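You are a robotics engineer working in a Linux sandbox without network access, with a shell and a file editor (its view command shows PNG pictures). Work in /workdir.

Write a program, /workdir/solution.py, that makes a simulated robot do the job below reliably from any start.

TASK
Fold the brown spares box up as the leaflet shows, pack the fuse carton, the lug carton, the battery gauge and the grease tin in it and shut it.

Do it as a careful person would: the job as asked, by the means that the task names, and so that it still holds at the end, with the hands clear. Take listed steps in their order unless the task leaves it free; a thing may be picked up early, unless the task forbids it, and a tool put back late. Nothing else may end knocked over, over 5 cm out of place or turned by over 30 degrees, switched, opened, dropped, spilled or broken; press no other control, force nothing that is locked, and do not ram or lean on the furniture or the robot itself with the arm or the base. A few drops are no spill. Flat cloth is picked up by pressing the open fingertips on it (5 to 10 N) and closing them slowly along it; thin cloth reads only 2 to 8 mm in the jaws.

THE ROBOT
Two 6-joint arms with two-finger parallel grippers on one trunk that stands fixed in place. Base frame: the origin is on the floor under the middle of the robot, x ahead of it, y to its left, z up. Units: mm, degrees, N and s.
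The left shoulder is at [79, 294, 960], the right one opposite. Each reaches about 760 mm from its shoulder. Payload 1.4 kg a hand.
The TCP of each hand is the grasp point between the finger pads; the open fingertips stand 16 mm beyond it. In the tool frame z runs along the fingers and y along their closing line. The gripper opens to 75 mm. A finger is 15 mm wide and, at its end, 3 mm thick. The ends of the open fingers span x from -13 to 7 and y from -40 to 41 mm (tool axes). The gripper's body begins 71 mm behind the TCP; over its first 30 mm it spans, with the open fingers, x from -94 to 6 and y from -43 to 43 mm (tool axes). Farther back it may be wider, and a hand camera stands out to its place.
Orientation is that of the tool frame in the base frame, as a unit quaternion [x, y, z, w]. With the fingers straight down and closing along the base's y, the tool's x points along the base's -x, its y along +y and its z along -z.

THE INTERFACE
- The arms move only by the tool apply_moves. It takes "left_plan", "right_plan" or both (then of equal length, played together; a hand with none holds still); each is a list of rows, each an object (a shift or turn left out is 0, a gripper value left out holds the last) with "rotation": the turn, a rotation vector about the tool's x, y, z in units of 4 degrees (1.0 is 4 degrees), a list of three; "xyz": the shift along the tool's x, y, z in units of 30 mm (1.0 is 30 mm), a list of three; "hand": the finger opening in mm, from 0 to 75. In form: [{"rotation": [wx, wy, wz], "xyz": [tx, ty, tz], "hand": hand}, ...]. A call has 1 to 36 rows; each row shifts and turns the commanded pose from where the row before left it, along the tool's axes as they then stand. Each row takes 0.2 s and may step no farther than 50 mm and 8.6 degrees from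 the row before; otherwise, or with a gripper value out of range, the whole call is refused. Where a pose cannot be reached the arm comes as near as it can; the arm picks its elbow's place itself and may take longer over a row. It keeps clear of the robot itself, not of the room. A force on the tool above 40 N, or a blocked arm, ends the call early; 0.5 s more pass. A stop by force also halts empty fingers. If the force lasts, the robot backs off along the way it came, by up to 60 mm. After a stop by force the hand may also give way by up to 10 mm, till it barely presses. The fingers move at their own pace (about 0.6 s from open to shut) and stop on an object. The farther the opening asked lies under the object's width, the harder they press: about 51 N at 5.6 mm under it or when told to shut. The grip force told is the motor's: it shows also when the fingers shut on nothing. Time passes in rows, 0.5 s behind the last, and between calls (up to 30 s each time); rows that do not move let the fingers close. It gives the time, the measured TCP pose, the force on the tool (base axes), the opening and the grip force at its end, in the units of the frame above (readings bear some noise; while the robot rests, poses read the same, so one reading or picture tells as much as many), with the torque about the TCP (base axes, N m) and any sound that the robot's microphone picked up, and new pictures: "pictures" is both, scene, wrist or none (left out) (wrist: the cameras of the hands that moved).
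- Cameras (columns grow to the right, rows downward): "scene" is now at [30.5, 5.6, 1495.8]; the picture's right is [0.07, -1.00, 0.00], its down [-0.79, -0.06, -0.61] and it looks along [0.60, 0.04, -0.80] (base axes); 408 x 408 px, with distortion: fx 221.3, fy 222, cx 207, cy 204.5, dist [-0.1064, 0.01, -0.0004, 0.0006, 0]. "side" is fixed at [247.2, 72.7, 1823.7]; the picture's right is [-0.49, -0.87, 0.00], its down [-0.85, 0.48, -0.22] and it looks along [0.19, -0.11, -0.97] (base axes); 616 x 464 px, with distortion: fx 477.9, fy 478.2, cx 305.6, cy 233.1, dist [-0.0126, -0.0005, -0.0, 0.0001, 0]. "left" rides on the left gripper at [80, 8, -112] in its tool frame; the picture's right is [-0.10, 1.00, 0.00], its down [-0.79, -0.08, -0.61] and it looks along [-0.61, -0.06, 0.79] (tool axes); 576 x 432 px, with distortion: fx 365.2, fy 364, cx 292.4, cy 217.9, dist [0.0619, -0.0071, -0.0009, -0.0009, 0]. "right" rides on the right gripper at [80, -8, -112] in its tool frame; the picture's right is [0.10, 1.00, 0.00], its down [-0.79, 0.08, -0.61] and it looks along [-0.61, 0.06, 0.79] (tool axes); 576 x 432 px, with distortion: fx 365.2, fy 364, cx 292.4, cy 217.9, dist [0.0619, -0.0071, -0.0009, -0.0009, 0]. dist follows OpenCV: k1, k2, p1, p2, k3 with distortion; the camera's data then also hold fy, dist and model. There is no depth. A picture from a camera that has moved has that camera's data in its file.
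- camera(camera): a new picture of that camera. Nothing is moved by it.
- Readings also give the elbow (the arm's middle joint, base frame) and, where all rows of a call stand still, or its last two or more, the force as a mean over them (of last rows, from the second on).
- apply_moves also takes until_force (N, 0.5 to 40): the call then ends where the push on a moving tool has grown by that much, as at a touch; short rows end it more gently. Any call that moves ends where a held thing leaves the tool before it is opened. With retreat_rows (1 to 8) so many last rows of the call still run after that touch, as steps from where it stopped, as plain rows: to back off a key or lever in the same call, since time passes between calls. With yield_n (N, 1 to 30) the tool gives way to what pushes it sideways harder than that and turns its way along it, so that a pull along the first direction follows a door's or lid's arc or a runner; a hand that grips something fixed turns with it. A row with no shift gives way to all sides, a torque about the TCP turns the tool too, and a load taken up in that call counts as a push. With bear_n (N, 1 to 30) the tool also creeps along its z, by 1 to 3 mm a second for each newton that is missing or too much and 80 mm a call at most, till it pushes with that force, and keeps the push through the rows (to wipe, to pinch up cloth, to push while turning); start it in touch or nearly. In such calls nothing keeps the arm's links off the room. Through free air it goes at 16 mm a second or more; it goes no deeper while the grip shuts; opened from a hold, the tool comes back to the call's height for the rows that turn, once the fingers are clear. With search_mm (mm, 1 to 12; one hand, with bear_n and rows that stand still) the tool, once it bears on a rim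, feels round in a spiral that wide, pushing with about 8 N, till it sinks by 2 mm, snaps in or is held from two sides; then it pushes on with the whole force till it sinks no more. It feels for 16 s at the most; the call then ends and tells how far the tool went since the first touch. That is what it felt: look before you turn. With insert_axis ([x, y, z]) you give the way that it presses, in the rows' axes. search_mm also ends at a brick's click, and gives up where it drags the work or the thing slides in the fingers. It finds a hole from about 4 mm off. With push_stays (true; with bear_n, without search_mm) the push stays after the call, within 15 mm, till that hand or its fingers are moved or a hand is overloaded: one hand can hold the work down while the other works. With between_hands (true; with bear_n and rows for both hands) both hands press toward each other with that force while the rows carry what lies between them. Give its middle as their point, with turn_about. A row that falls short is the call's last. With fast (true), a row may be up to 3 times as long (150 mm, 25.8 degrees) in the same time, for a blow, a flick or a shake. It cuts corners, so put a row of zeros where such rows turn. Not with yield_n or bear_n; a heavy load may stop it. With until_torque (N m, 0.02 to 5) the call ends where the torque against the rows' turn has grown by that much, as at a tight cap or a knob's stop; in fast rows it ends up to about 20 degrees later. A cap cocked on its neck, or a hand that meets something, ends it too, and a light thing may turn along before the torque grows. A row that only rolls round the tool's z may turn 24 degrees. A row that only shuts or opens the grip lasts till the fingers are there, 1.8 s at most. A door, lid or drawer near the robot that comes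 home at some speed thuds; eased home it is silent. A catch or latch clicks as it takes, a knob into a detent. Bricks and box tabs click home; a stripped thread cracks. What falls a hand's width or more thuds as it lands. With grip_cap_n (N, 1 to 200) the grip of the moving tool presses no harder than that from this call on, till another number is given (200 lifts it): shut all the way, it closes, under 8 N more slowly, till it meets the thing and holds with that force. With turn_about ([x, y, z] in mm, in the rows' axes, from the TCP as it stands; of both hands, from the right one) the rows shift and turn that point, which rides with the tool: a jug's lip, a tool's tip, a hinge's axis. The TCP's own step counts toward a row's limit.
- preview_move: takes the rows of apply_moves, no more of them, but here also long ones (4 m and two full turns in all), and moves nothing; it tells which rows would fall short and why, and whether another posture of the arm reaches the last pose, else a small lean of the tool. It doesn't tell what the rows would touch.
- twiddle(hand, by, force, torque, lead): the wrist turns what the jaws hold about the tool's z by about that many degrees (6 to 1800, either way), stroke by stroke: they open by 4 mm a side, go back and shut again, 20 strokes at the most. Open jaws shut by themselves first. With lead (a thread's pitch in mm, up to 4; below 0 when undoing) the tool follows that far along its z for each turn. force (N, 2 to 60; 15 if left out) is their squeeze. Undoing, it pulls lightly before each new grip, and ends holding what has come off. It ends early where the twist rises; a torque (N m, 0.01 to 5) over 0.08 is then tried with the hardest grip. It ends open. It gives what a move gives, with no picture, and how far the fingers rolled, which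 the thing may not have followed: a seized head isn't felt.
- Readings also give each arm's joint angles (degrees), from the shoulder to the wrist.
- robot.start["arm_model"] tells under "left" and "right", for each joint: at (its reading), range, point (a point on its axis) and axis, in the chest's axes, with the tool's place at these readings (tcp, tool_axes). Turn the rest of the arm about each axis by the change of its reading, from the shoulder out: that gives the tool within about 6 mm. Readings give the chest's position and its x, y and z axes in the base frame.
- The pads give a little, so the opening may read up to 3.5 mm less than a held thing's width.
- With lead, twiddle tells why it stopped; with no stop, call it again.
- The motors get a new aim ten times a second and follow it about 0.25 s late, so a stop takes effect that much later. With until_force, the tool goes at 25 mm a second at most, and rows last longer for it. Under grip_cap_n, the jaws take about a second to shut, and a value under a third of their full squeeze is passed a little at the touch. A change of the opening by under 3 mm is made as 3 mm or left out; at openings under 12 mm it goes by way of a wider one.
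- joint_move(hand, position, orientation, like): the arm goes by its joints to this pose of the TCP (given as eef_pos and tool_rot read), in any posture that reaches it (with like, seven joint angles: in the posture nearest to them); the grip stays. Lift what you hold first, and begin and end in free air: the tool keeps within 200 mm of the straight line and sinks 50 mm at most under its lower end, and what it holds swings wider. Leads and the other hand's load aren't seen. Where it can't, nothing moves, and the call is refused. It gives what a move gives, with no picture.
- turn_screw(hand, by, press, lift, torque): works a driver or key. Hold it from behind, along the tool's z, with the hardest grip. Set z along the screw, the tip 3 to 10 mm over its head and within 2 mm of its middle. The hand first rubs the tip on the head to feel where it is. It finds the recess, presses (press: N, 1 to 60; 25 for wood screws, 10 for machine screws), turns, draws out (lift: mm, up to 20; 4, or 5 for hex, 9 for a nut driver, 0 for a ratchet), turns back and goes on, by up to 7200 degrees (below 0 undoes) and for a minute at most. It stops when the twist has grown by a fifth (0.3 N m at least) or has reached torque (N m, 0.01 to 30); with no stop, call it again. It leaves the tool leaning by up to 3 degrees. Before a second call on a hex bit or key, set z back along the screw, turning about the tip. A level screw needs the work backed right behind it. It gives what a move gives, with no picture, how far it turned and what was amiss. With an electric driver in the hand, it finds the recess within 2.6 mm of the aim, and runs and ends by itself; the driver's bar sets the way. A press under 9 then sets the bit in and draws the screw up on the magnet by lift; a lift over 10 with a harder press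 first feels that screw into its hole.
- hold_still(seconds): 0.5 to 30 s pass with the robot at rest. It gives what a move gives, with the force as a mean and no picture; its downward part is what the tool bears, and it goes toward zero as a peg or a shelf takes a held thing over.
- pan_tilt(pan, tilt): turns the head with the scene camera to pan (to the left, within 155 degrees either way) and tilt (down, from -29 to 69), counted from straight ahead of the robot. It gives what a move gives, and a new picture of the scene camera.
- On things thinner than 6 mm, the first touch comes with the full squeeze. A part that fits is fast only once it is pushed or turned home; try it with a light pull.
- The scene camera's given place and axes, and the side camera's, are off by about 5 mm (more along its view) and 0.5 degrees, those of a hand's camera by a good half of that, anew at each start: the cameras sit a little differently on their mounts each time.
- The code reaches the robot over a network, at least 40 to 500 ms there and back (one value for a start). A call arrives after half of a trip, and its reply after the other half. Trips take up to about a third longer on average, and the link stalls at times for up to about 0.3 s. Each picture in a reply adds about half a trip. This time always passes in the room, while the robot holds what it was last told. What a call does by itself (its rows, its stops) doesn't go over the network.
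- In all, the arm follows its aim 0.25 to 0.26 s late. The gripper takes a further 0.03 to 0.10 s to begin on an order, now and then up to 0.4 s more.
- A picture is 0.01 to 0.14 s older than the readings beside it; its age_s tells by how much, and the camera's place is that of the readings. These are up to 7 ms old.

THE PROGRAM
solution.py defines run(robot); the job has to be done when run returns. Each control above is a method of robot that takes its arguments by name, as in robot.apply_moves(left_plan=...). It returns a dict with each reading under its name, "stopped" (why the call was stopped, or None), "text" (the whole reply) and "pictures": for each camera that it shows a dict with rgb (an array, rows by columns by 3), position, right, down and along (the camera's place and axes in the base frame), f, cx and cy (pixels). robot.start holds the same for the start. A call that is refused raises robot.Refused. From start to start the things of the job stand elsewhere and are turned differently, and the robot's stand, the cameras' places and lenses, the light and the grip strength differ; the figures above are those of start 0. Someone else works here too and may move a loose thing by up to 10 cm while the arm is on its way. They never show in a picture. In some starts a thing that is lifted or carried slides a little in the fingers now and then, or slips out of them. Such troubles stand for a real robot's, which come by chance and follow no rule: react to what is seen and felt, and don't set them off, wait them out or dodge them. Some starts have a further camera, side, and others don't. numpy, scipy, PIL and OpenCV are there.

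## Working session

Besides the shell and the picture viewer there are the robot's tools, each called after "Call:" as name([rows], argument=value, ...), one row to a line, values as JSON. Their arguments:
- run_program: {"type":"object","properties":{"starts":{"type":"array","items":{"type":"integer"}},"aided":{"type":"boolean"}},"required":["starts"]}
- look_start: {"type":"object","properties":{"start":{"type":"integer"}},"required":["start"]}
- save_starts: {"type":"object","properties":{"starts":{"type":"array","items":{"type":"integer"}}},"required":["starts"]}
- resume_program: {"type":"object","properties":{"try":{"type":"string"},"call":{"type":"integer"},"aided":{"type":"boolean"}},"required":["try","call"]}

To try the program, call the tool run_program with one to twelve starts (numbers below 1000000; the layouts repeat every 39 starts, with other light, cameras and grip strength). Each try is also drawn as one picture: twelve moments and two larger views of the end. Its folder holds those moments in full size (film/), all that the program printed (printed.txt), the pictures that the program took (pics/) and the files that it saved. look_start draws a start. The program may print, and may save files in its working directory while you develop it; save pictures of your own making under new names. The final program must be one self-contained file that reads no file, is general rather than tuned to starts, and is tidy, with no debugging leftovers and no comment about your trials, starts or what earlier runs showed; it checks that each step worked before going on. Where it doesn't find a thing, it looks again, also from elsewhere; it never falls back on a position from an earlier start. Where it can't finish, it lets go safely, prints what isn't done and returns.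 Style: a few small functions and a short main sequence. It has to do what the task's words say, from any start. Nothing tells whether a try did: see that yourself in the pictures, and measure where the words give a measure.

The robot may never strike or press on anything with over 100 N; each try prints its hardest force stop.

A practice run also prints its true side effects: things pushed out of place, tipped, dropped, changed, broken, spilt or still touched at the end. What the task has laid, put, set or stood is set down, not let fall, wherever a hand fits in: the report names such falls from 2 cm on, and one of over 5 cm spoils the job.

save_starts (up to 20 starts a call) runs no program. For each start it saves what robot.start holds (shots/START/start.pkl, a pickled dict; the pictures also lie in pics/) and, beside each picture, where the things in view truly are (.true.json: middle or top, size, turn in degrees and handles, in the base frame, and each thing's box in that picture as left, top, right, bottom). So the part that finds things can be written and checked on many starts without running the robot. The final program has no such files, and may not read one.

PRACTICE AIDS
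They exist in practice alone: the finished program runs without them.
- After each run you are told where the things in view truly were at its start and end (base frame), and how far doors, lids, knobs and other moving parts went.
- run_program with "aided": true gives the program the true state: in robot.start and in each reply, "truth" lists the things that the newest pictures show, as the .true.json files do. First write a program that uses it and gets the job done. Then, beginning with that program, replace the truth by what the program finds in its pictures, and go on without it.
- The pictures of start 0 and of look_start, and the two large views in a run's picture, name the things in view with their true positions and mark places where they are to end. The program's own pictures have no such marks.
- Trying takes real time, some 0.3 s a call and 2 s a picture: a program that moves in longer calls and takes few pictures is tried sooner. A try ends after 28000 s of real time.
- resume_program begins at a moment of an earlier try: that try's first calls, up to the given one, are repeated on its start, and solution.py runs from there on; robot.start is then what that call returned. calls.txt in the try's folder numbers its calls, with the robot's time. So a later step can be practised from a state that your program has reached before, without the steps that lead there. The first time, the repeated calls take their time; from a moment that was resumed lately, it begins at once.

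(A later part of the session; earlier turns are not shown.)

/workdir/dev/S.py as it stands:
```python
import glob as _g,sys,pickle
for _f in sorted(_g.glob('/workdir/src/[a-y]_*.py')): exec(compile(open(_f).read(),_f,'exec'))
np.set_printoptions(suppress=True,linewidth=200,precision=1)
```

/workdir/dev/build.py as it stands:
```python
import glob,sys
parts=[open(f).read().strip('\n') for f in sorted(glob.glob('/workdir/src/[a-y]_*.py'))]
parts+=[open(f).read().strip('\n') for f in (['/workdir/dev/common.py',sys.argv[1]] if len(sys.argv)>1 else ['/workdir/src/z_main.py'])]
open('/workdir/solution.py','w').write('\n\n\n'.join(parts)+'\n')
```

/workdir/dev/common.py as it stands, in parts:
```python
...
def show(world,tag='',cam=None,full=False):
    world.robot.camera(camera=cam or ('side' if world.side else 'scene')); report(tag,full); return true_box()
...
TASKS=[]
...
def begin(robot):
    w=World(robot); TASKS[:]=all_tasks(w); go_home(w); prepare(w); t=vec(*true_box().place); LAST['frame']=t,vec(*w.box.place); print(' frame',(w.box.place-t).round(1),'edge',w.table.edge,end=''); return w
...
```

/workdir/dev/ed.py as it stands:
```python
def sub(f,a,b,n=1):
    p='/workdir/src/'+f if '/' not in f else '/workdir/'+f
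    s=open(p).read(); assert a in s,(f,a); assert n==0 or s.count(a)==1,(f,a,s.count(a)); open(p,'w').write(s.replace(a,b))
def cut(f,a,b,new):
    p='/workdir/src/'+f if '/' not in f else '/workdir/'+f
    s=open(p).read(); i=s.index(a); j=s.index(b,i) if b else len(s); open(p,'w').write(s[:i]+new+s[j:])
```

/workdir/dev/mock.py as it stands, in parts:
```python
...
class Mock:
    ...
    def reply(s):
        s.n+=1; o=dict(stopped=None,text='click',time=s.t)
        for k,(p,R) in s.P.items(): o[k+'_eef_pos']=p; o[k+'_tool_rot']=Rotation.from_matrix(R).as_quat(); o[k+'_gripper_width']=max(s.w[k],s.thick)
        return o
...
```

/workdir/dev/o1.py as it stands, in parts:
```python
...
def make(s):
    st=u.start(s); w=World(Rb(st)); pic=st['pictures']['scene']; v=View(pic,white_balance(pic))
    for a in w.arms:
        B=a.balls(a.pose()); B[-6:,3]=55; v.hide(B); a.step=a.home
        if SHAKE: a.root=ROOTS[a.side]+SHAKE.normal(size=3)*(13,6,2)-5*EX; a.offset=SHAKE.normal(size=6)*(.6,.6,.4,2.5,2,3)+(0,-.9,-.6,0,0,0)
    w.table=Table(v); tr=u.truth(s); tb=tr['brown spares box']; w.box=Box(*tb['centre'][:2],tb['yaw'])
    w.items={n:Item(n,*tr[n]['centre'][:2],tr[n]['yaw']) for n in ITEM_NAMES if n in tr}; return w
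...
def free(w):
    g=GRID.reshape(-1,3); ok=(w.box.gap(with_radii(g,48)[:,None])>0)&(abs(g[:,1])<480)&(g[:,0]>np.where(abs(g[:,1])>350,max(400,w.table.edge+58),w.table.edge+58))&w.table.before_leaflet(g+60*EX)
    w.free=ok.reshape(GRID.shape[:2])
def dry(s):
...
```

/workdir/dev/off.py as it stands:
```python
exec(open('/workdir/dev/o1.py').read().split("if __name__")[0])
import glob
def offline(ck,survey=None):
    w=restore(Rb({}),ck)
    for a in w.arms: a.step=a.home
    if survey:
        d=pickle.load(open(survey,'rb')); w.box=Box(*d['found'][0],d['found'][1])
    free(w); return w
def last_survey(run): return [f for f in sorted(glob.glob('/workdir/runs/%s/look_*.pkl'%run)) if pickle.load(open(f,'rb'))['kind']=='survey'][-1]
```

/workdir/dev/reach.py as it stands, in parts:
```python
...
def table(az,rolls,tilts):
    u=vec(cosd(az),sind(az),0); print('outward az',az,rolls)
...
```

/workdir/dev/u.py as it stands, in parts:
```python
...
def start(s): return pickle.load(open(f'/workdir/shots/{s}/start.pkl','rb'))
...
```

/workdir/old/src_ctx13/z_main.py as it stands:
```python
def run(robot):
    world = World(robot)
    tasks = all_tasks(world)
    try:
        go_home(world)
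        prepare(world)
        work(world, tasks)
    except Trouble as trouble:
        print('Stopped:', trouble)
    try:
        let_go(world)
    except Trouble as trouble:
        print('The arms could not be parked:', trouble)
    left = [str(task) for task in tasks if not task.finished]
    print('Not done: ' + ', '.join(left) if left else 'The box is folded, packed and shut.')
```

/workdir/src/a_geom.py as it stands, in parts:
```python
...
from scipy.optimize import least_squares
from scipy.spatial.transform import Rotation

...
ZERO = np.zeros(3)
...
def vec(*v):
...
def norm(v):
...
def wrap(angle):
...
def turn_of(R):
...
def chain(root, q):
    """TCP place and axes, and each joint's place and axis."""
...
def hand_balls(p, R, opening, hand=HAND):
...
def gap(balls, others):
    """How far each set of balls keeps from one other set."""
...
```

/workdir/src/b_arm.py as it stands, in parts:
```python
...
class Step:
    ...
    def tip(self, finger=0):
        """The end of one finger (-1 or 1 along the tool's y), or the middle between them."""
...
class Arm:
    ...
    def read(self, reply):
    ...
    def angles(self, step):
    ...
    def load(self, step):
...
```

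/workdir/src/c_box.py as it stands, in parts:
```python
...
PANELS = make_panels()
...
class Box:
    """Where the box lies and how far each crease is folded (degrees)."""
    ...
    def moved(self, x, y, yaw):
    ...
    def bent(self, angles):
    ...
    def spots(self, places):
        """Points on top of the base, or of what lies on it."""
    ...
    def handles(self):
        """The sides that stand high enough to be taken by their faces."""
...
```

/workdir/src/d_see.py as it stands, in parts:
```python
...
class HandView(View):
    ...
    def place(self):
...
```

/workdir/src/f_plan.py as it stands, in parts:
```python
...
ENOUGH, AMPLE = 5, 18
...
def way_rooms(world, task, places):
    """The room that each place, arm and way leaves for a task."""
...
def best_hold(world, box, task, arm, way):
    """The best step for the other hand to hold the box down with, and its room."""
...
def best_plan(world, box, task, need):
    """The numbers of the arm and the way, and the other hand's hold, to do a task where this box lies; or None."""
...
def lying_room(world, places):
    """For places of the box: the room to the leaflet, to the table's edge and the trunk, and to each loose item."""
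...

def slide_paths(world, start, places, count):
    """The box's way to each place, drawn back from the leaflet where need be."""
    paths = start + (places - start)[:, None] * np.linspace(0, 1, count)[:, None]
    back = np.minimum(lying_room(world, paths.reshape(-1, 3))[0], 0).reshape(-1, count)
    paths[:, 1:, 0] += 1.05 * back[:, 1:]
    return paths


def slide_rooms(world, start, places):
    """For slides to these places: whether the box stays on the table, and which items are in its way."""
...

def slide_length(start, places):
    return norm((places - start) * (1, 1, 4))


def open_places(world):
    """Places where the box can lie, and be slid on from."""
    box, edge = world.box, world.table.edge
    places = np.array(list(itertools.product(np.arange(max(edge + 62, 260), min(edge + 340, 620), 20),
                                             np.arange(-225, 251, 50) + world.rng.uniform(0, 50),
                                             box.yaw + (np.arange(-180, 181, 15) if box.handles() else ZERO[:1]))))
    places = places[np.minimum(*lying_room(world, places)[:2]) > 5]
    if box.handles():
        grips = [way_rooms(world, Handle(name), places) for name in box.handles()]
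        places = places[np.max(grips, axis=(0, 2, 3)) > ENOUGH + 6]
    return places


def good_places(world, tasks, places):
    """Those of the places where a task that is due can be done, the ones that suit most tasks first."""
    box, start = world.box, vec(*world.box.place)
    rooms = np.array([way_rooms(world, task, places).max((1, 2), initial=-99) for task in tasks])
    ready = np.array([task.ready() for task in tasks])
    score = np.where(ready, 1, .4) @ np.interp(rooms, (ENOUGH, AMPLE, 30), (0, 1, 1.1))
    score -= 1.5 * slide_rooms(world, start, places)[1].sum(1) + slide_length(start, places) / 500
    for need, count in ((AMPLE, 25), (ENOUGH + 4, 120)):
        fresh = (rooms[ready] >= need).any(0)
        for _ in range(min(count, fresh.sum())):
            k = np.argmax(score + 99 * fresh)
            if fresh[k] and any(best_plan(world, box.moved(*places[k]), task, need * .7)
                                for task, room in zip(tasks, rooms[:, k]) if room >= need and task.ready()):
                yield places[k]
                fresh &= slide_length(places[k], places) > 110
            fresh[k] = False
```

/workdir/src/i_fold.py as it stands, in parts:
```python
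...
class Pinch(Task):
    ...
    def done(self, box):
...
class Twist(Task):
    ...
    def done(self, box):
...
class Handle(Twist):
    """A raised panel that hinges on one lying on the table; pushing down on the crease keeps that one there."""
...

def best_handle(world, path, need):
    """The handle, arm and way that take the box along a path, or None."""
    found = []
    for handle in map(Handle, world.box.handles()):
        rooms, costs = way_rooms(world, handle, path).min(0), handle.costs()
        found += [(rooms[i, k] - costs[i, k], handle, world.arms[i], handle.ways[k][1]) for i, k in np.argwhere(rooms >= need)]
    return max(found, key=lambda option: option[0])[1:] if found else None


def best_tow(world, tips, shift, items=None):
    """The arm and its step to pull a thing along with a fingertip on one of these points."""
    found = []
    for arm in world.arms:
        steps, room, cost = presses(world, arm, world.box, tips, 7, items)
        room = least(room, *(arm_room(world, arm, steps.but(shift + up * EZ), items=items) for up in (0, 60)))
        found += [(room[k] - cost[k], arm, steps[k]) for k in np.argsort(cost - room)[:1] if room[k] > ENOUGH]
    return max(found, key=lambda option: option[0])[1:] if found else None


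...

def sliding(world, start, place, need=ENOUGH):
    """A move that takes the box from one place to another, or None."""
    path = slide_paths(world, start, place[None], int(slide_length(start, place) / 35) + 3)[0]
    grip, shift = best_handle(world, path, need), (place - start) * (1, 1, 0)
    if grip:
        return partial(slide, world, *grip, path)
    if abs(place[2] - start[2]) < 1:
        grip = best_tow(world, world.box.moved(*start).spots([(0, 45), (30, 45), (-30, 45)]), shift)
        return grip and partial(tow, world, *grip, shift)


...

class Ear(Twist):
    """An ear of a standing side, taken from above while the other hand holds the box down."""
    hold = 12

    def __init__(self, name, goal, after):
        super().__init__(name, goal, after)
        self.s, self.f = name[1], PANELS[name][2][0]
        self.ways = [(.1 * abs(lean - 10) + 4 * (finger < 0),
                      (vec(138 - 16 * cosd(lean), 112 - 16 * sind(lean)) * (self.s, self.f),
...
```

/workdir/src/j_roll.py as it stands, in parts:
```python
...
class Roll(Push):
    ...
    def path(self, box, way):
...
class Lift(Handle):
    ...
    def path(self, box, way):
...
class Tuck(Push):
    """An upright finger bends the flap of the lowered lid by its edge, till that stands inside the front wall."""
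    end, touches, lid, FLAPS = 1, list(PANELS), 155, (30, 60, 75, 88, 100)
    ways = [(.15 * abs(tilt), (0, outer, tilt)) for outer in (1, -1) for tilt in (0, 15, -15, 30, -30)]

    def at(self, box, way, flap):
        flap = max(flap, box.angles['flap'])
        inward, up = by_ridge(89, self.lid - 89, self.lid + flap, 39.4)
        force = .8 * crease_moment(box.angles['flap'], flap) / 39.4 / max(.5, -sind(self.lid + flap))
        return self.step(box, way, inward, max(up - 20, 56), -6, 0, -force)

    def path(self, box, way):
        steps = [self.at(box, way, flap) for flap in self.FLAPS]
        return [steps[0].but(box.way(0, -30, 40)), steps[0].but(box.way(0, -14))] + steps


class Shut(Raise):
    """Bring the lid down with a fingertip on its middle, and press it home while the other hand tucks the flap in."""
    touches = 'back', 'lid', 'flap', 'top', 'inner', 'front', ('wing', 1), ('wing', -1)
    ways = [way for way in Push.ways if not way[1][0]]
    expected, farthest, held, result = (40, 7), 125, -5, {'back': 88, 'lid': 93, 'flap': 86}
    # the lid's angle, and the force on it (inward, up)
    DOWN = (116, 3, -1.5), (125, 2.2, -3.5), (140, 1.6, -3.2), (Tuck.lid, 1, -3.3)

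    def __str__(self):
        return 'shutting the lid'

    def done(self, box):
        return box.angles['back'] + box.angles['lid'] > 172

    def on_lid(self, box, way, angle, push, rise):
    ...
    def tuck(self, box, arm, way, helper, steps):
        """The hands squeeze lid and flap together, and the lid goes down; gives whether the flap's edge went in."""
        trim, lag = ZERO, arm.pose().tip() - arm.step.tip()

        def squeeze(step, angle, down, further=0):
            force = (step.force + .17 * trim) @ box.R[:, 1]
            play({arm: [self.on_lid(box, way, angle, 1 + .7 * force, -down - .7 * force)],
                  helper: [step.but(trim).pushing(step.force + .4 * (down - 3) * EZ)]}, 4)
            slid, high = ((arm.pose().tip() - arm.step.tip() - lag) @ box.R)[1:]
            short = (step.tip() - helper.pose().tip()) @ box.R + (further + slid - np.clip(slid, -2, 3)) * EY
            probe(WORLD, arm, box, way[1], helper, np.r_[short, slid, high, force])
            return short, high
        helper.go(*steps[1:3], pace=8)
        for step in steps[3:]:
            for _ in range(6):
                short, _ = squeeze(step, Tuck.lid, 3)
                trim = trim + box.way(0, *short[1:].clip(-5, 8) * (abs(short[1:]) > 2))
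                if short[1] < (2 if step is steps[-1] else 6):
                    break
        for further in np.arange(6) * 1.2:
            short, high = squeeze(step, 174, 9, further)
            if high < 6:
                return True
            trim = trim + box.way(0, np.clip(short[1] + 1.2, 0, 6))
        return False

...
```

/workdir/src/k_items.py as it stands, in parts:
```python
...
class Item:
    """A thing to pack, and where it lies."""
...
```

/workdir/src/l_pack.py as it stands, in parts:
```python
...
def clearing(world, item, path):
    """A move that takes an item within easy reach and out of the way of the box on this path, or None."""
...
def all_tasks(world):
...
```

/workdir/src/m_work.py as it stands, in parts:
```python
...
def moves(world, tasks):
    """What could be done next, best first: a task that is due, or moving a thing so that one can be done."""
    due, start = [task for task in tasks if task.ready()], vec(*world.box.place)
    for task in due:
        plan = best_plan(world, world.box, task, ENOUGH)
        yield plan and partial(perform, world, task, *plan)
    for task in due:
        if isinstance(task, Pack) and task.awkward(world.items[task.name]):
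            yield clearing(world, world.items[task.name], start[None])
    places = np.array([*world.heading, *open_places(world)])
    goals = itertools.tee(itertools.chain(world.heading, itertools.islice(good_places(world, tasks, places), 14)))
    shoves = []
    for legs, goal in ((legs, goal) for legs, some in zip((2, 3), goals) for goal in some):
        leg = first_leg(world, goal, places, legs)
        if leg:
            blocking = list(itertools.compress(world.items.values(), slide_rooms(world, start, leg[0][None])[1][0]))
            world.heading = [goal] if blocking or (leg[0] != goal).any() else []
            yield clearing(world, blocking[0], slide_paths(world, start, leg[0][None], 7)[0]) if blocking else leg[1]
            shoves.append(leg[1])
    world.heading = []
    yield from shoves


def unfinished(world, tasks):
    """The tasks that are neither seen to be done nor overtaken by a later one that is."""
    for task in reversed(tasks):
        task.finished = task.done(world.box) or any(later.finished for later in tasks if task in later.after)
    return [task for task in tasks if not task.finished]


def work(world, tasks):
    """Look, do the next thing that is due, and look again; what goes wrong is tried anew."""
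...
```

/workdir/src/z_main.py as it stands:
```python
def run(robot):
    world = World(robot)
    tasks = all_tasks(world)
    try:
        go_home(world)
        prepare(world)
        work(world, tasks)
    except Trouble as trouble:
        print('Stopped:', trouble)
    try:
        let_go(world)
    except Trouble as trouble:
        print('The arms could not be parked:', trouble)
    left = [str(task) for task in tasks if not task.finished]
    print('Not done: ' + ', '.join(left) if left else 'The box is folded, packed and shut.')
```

```bash
cd /workdir
cat > /tmp/e.py <<'EOF'
import sys; sys.path.insert(0,'/workdir/dev')
from ed import *
sub('j_roll.py','list(PANELS), 155, (30, 60, 75, 88, 100)','list(PANELS), 152, (30, 60, 74, 86, 97)')
sub('j_roll.py','force = .8 * crease_moment','force = .72 * crease_moment')
sub('j_roll.py','max(up - 20, 56), -6, 0, -force)','max(up - 22, 58), -6, 0, -force)')
sub('j_roll.py','(140, 1.6, -3.2), (Tuck.lid, 1, -3.3)','(140, 1.5, -2.6), (Tuck.lid, 1, -2.3)')
sub('j_roll.py','short, _ = squeeze(step, Tuck.lid, 3)','short, _ = squeeze(step, Tuck.lid, 2.3)')
sub('j_roll.py','trim = trim + box.way(0, *short[1:].clip(-5, 8) * (abs(short[1:]) > 2))\n                if short[1] < (2 if step is steps[-1] else 6):',
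 'enough = short[1] < (2 if step is steps[-1] else 7)\n                trim = trim + box.way(0, np.clip(short[1], -5, 7 * (not enough)), np.clip(short[2], -5, 5))\n                if enough:')
EOF
python3 /tmp/e.py; tail -n +22 /tmp/o1a.txt; cd dev; cat > x.py <<'EOF'
exec(open('off.py').read())
w=offline('070s12_688'); w.box=w.box.bent(dict(back=52,lid=53,flap=30)); T=unfinished(w,TASKS); t=T[0]
P=vec(*w.box.place)[None]
print(way_rooms(w,t,P)); print(way_rooms(w,Tuck(),P))
for i in (0,1):
  for k,(c,way) in enumerate(t.ways): print(i,way,best_hold(w,w.box,t,w.arms[i],way)[1])
for s in t.path(w.box,t.ways[3][1]): print((s.tip()-w.box.t)@w.box.R,s.force@w.box.R, w.box.gap(hand_balls(*s.parts[:3]),t.touches))
EOF
OMP_NUM_THREADS=1 python3 x.py
```

```text
21 e230 57s nd6 (bat 448,-448)(gre 544,-384)TPW..PWee.EETRPPW.PWL.UKKKKS
22 e274 82s nd8 (bat 416,448)(gre 416,-448)TP.W.PWE.e.EE.TRPPW..PWLUKKKKS
23 e202 56s nd4 PW.PWE.eeTRPPW.EP.WLUKKKKS
24 e314 54s nd6 (bat 416,-416)TPW.PWE(gre 512,-448).ee.ETRPPW.PW.LUKKKKS
[[[-99.  -99.  -99.  -99.  -99.  -99. ]
  [-99.  -99.  -99.   17.   12.8   9.3]]]
[[[-99.  -99.  -99.  -99.  -99.   30.   -0.8  30.  -99.   29.1]
  [-99.  -99.  -99.  -99.    7.2 -99.  -99.  -99.  -99.  -99. ]]]
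0 (0, 1, 0) -68.50378750156007
0 (0, 1, 15) -75.1315558360083
0 (0, 1, -15) -62.546312500013
0 (0, -1, 0) -65.63105942785633
0 (0, -1, 15) -67.26029684388098
0 (0, -1, -15) -72.33226186254674
1 (0, 1, 0) 28.553497414856018
1 (0, 1, 15) 28.553497414856018
1 (0, 1, -15) 28.553497414856018
1 (0, -1, 0) 28.553497414856018
1 (0, -1, 15) 28.553497414856018
1 (0, -1, -15) 28.553497414856018
[ -0.  133.5 188.4] [0. 0. 0.] 157.0661750498829
[ -0.  108.5 158.4] [0. 0. 0.] 121.62293911015729
[  0.   78.5 158.4] [-0.  -0.7  0. ] 117.0091792630445
[  0.   52.1 153.6] [ 0.  -1.4 -0.7] 114.53296998478754
[ -0.   76.6 103.2] [-0.  -3.  -1.5] 66.1732864827315
[ -0.   63.7 100.3] [-0.  -2.2 -3.5] 64.55421370780797
[-0.  43.8 91.7] [-0.  -1.5 -2.6] 63.56386140714048
[-0.  30.  81.8] [-0.  -1.  -2.3] 61.83652996144862
[-0.  30.  81.8] [-0. -5. -7.] 61.83652996144862
[ 0.  11.4 58.7] [ -0.  -5. -13.] 52.59149219648863
[ 0.  10.6 49.3] [ -0.  -2. -16.] 45.27695403683424
```

```bash
cd /workdir && head -c 3000 runs/072_start12/printed.txt | tail -n +10 | cut -c1-300 | head -20; cd dev; cat > x.py <<'EOF'
exec(open('off.py').read())
d=pickle.load(open(last_survey('072_start12'),'rb'))
for k in ('prior','found','true'): print(k,np.round(d[k][0],1),{n:round(a) for n,a in d[k][1].items() if n in('back','lid','flap')})
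print(d['before'])
w=offline('070s12_688',last_survey('072_start12')); T=unfinished(w,TASKS); print([str(t) for t in T]); t=T[0]
P=vec(*w.box.place)[None]
print(way_rooms(w,t,P)); print(way_rooms(w,Tuck(),P))
for k,(c,way) in enumerate(t.ways): print(way,best_hold(w,w.box,t,w.arms[1],way)[1])
EOF
OMP_NUM_THREADS=1 python3 x.py
```

```text
  719 bw90 lid76 flap47 box [ 3. -1.] -0 A [11. 74.] [66. 52.] B [-63.  84.] edge [-96.  62.] [-1. -8.  2. -3.  7.]
  721 bw90 lid78 flap47 box [ 3. -1.] -0 A [11. 73.] [67. 52.] B [-63.  81.] edge [-95.  58.] [-1. -4. -0. -3.  7.]
  723 bw87 lid84 flap47 box [ 3. -1.] -0 A [11. 68.] [68. 51.] B [-62.  71.] edge [-94.  46.] [-1. -3. -1. -1.  8.]
  725 bw87 lid89 flap35 box [ 3. -1.] -0 A [ 9. 61.] [68. 50.] B [-62.  60.] edge [-98.  40.] [-1. -4. -5. -1.  8.]
  727 bw87 lid89 flap35 box [ 3. -1.] -0 A [11. 61.] [69. 50.] B [-80.  63.] edge [-98.  40.] 
  730 bw91 lid87 flap15 box [ 3. -1.] -0 A [ 6. 52.] [65. 54.] B [-122.  140.] edge [-105.   46.]  [rbe=88 bw=52 lid=54 flap=29]Traceback (most recent call last):
  File "solution.py", line 2262, in run
    try: trial(Counted(robot))
         ~~~~~^^^^^^^^^^^^^^^^
  File "solution.py", line 2274, in trial
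    work(w,TASKS); print(); show(w,'end',full=True)
    ~~~~^^^^^^^^^
  File "solution.py", line 2112, in work
    raise Trouble('the arms cannot reach for ' + str(pending[0]))
<run_path>.Trouble: the arms cannot reach for shutting the lid





prior [408.7  22.  174.3] {'back': 88, 'lid': 93, 'flap': 86}
found [408.3  23.9 174. ] {'back': 52, 'lid': 53, 'flap': 33}
true [405.5  23.6 174.3] {'back': 52, 'lid': 54, 'flap': 29}
{'back': np.float64(43.15474795187224), 'lid': np.float64(5.091061134308891), 'flap': np.float64(45.610759480869255)}
['shutting the lid']
[[[-99.  -99.  -99.  -99.  -99.  -99. ]
  [-99.  -99.  -99.   16.9  15.5   9.2]]]
[[[-99.  -99.  -99.  -99.  -99.   30.    0.3  30.  -99.   30. ]
  [-99.  -99.  -99.  -99.    7.3 -99.  -99.  -99.  -99.  -99. ]]]
(0, 1, 0) 28.5544356187741
(0, 1, 15) 28.5544356187741
(0, 1, -15) 28.5544356187741
(0, -1, 0) 28.5544356187741
(0, -1, 15) 28.5544356187741
(0, -1, -15) 28.5544356187741
```

```bash
cd /workdir/dev; cat > x.py <<'EOF'
exec(open('o1.py').read().split("if __name__")[0])
V=True
dry(3); w=W; print(w.box.place,{k:round(a) for k,a in w.box.angles.items() if a},w.heading,{n:i.place.round() for n,i in w.items.items()})
pickle.dump((w.box.place,w.box.angles,{n:i.place for n,i in w.items.items()}),open('/tmp/f3.pkl','wb'))
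tasks=all_tasks(w); P=unfinished(w,tasks); start=vec(*w.box.place)
print([way_rooms(w,Handle(h),start[None]).max() for h in w.box.handles()], lying_room(w,start[None]))
for _ in range(2):
  places=open_places(w); G=list(itertools.islice(good_places(w,P,places),14)); print(len(places),np.round(G))
EOF
OMP_NUM_THREADS=1 python3 x.py; tail -n +26 /tmp/o1a.txt
```

```text
3 e198 56s nd4 P.[360,106,11]PW.[320,236,71](gre 544,416).[340,46,41].[320,169,70] FAIL folding the left side
(np.float64(333.29199806657954), np.float64(170.58074302055314), np.float64(69.47698671952922)) {('side', 1): 92, ('front ear', 1): -30, ('back ear', 1): -30, ('side', -1): 40} [] {'fuse carton': array([ 478.,  471., -136.]), 'lug carton': array([299., 533., -26.]), 'battery gauge': array([ 371., -257.,   48.]), 'grease tin': array([544., 416.,   0.])}
[np.float64(30.0), np.float64(30.0)] (array([-1.1]), array([15.7]), array([[179.5, 149.1, 216.1, 130.8]]))
530 [[ 380.  -66.  189.]
 [ 360.   84.  159.]
 [ 360. -166.  204.]
 [ 340.  -16.  144.]
 [ 320. -116.  129.]
 [ 440. -216.  219.]
 [ 400. -166.  114.]]
479 [[ 380.  -77.  189.]
 [ 380.   23.  174.]
 [ 340.   23.  144.]
 [ 360. -177.  204.]
 [ 320. -127.  129.]
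 [ 320.  -77.  219.]
 [ 400. -177.  114.]]
25 e326 35s nd5 TPW(bat 608,-288).PWEE.eeTRPPW..PWLUKKKKS
```

```bash
cd /workdir/dev; cat > x.py <<'EOF'
exec(open('o1.py').read().split("if __name__")[0])
SHAKE=np.random.default_rng(3); w=make(3); pl,an,it=pickle.load(open('/tmp/f3.pkl','rb')); w.box=Box(*pl,an); w.items={n:Item(n,*p) for n,p in it.items()}; free(w)
tasks=all_tasks(w); P=unfinished(w,tasks); start=vec(*w.box.place); print(w.table.foot,turn_of(w.table.R))
t=time.time(); places=open_places(w); print('open',time.time()-t)
for yaw in np.unique(places[:,2]):
    p=places[places[:,2]==yaw]; print(round(yaw),len(p),p[:,:2].min(0),p[:,:2].max(0))
G=list(itertools.islice(good_places(w,P,places),14))
firm,blocked=slide_rooms(w,start,places); print('firm',firm.sum())
ok=[k for k in np.nonzero(firm)[0] if sliding(w,start,places[k])]
for yaw in np.unique(places[ok,2]): print(round(yaw),places[ok][places[ok,2]==yaw][:,:2].round().tolist()[:8])
EOF
OMP_NUM_THREADS=1 python3 x.py; tail -n +27 /tmp/o1a.txt
```

```text
[557.9  80.  740. ] [0.  0.  1.5]
open 1.187502384185791
-36 8 [ 260.  -193.2] [300.  256.8]
-21 28 [ 260.  -193.2] [360.  256.8]
-6 58 [ 260.  -193.2] [400.  256.8]
9 67 [ 260.  -193.2] [420.  256.8]
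24 42 [ 280.  -193.2] [460.  256.8]
39 22 [ 300.  -193.2] [500.  256.8]
54 7 [300.  106.8] [320.  256.8]
69 2 [320.  206.8] [320.  256.8]
84 1 [320.  256.8] [320.  256.8]
99 1 [ 360.  -193.2] [ 360.  -193.2]
114 6 [ 300.  -193.2] [ 400.  -193.2]
129 5 [ 300.  -193.2] [320.  -93.2]
144 15 [ 280.  -193.2] [340.    6.8]
159 35 [ 280.  -193.2] [360.  256.8]
174 64 [ 260.  -193.2] [400.  256.8]
189 64 [ 260.  -193.2] [420.  256.8]
204 36 [ 260.  -193.2] [440.  256.8]
219 15 [ 260.  -193.2] [380.  256.8]
234 8 [ 260.  -193.2] [ 360.  -143.2]
firm 218
-36 [[260.0, 207.0], [260.0, 257.0], [280.0, -93.0], [280.0, 257.0], [300.0, 257.0]]
-21 [[260.0, -143.0], [260.0, -93.0], [260.0, 257.0], [280.0, -143.0], [280.0, -93.0], [280.0, -43.0], [280.0, 157.0], [280.0, 207.0]]
-6 [[260.0, -143.0], [260.0, -43.0], [260.0, 207.0], [260.0, 257.0], [280.0, -143.0], [280.0, -93.0], [280.0, -43.0], [280.0, 7.0]]
9 [[260.0, 57.0], [260.0, 107.0], [260.0, 157.0], [260.0, 207.0], [260.0, 257.0], [280.0, -43.0], [280.0, 7.0], [280.0, 57.0]]
24 [[280.0, 57.0], [280.0, 107.0], [280.0, 157.0], [280.0, 207.0], [280.0, 257.0], [300.0, 7.0], [300.0, 57.0], [300.0, 107.0]]
39 [[300.0, 57.0], [300.0, 107.0], [300.0, 157.0], [300.0, 207.0], [300.0, 257.0], [320.0, 57.0], [320.0, 107.0], [320.0, 157.0]]
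54 [[300.0, 157.0], [300.0, 207.0], [300.0, 257.0], [320.0, 107.0], [320.0, 157.0], [320.0, 207.0], [320.0, 257.0]]
69 [[320.0, 207.0], [320.0, 257.0]]
84 [[320.0, 257.0]]
26 e322 71s nd9 TPW..PW.eeE.ETRP.PW...PWLUKKK(bat 416,-448)KS
```

```bash
cd /workdir && pkill -f o1.py; cp -r src old/src_ctx14a && cat > /tmp/e.py <<'EOF'
import sys; sys.path.insert(0,'/workdir/dev')
from ed import *
sub('a_geom.py','from scipy.spatial','from scipy.sparse.csgraph import dijkstra\nfrom scipy.spatial')
cut('f_plan.py','def slide_paths','def good_places','''def slide_length(start, places):
    change = places - start
    return np.hypot(norm(change[..., :2]), 4 * wrap(change[..., 2]))


def open_places(world):
    """Places where the box can lie, and how many ways each leaves to take it by a side."""
    box, edge, shift = world.box, world.table.edge, world.rng.uniform(0, 1, 2) * (20, 40)
    places = np.array(list(itertools.product(np.arange(max(edge + 55, 250), min(edge + 340, 620), 20) + shift[0],
                                             np.arange(-320, 300, 40) + shift[1],
                                             box.yaw + (np.arange(0, 360, 15) if box.handles() else ZERO[:1]))))
    places = places[np.minimum(*lying_room(world, places)[:2]) > 0]
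    grips = [(way_rooms(world, Handle(name), places) > ENOUGH + 6).sum((1, 2)) for name in box.handles()]
    grips = sum(grips) if grips else np.full(len(places), 9)
    return places[grips > 0], grips[grips > 0]


class Routes:
    """The shortest ways to slide the box to the open places, round loose items where that can be done."""

    def __init__(self, world):
        places, grips = open_places(world)
        self.places = np.vstack([world.box.place, *world.heading, places])
        steps, self.items = slide_length(self.places[:, None], self.places), lying_room(world, self.places)[2]
        tolls = 4 * (self.items < 0).sum(1) + np.r_[[1] * (1 + len(world.heading)), 1 + 3 / grips]
        near = steps < 95
        near[0] = steps[0] < np.sort(steps[0])[:8][-1] + 40
        self.far, self.previous = dijkstra((steps + 1) * tolls * near, indices=0, return_predecessors=True)

    def path(self, k):
        """The box's places on the way to the k-th."""
        stops = [k]
        while stops[-1] > 0:
            stops.append(self.previous[stops[-1]])
        stops = self.places[stops[::-1]]
        stops[:, 2] = np.unwrap(stops[:, 2], period=360)
        gone = np.r_[0, slide_length(stops[:-1], stops[1:]).cumsum()]
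        path = np.transpose([np.interp(np.linspace(0, gone[-1], int(gone[-1] / 35) + 3), gone, part) for part in stops.T])
        for _ in range(2):
            path[1:-1] = (path[:-2] + path[1:-1] + path[2:]) / 3
        return path


''')
cut('f_plan.py','def good_places',None,'''def good_places(world, tasks, routes):
    """The numbers of the places where a task that is due can be done, those that suit most tasks first."""
    box, places = world.box, routes.places
    rooms = np.array([way_rooms(world, task, places).max((1, 2)) for task in tasks])
    ready = np.array([task.ready() for task in tasks])
    score = np.where(ready, 1, .4) @ np.interp(rooms, (ENOUGH, AMPLE, 30), (0, 1, 1.1))
    score -= 1.2 * (routes.items < 40).sum(1) + np.minimum(routes.far, 9000) / 650
    for need, count in ((AMPLE, 25), (ENOUGH + 4, 120)):
        fresh = (rooms[ready] >= need).any(0) & (routes.far > 0) & (routes.far < np.inf)
        for _ in range(min(count, fresh.sum())):
            k = np.argmax(score + 99 * fresh)
            if fresh[k] and any(best_plan(world, box.moved(*places[k]), task, need * .7)
                                for task, room in zip(tasks, rooms[:, k]) if room >= need and task.ready()):
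                yield k
                fresh &= slide_length(places[k], places) > 110
            fresh[k] = False
''')
cut('i_fold.py','def best_handle','def best_tow','')
cut('i_fold.py','def sliding','class Ear','''def sliding(world, path):
    """A move that takes the box as far along a path as one grip allows, and that part of the path; or None."""
    found = []
    for handle in map(Handle, world.box.handles()):
        rooms, costs = np.minimum.accumulate(way_rooms(world, handle, path)), handle.costs()
        found += [(n + (rooms[n, i, k] - costs[i, k]) / 50, partial(slide, world, handle, world.arms[i], handle.ways[k][1]), n)
                  for n, i, k in np.argwhere(rooms >= ENOUGH) if n > 1]
    if found:
        _, move, n = max(found, key=lambda option: option[0])
        return partial(move, path[:n + 1]), path[:n + 1]
    for n in range(len(path) - 1, 0, -2):
        shift = (path[n] - path[0]) * (1, 1, 0)
        straight = np.linspace(path[0], path[0] + shift, n + 1)
        if norm(shift) > 20 and np.min(lying_room(world, straight[1:])[:2]) > -15:
            grip = best_tow(world, world.box.spots([(0, 45), (30, 45), (-30, 45)]), shift)
            if grip:
                return partial(tow, world, *grip, shift), straight


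''')
cut('m_work.py','    places = np.array([*world.heading','def unfinished','''    routes, shoves = Routes(world), []
    kept = [1] if world.heading and 25 < routes.far[1] < np.inf else []
    for k in itertools.chain(kept, itertools.islice(good_places(world, tasks, routes), 14)):
        path = routes.path(k)
        move, part = sliding(world, path) or (None, None)
        if move:
            rooms = lying_room(world, part)[2]
            blocking = list(itertools.compress(world.items.values(), (rooms[1:] < 0).any(0) | (rooms[-1] < 40)))
            world.heading = [path[-1]] if blocking or len(part) < len(path) else []
            yield clearing(world, blocking[0], path[::-2]) if blocking else move
            shoves.append(move)
    world.heading = []
    yield from shoves


''')
EOF
python3 /tmp/e.py; grep -n "slide_paths\|slide_rooms\|first_leg\|best_handle" src/*.py dev/common.py dev/o1.py dev/mock.py; cd dev; (OMP_NUM_THREADS=1 timeout 500 python3 o1.py 3 10 > /tmp/a.txt 2>&1 &); OMP_NUM_THREADS=1 timeout 500 python3 o1.py 17 26; sleep 5; cat /tmp/a.txt
```

```text
17 e370 65s nd8 T[437,170,-166]PW.[425,-79,-61]PWE.[441,-43,-16]eE.[437,-15,0]TRPPW.[437,-10,12]e.[501,120,148]PW.[480,52,174]LUKK(lug 448,416)KT[442,41,176]KS
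26 e322 64s nd6 (gre 512,-448)T[409,-109,154]PW(bat 608,-416).[389,16,195].[393,156,245]PWE.[393,0,187]EeeTRPPW.[454,1,39]P.[454,1,23]WLUKKK(bat 416,-448)KS
3 e198 104s nd9 P.[345,90,41]PW.[333,240,86]W.[349,116,11]ee.[345,69,40]ET.[343,237,189]RPPPW.[269,160,217]W(gre 448,352).[310,121,187]e.[310,141,202]LUKKKK.[338,96,201]S
```

```bash
cd /workdir/dev; (OMP_NUM_THREADS=1 timeout 500 python3 mock.py 2 > /tmp/a.txt 2>&1 &); OMP_NUM_THREADS=1 timeout 500 python3 mock.py 9; sleep 15; cat /tmp/a.txt
```

```text
 w3>3 d-5>20 w3>3 d-5>20 w3>3 d-5>18 w3>3 d-1>20 w3>3 d-5>20 w3>3 d-5>20 packed [-25. -23.  13.] 0.14 packed [33. 21. -7.] 0.12 packed [ 24. -26. -23.] -0.12 packed [  1. -29.   0.] 0.309 left 0 t 1292 calls 375
 w3>3 d-5>20 w3>3 d-5>20 w3>3 d-5>20 w3>3 d-5>17 w3>3 d-3>20 w3>3 d-5>20 packed [-27.  -7. -19.] 0.05 packed [ 28.  25. -11.] -0.09 packed [ 21. -22.  -3.] 0.30 packed [6. 2. 0.] 0.092 left 0 t 1284 calls 371
,-114,103]PW.[377,-39,152](fus 416,416).[389,29,183]eEe.[413,80,167]ETRPW.[433,1,38]PW.[414,1,15]PLUKKKKS
```

```bash
cd /workdir && cat > dev/t14.py <<'EOF'
def trial(robot):
    w=begin(robot); count=[0]
    def limited(world,move,f=note):
        f(world,move); count[0]+=move.func is not perform
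        assert count[0]<26 and (move.func is not perform or len(move.args[1].tried)<(8 if isinstance(move.args[1],Pinch) else 3)) and world.arms[0].reply['time']<2500
    globals()['note']=limited
    work(w,TASKS); print(); show(w,'end',full=True)
EOF
python3 dev/build.py dev/t14.py
```

```text
(no output)
```

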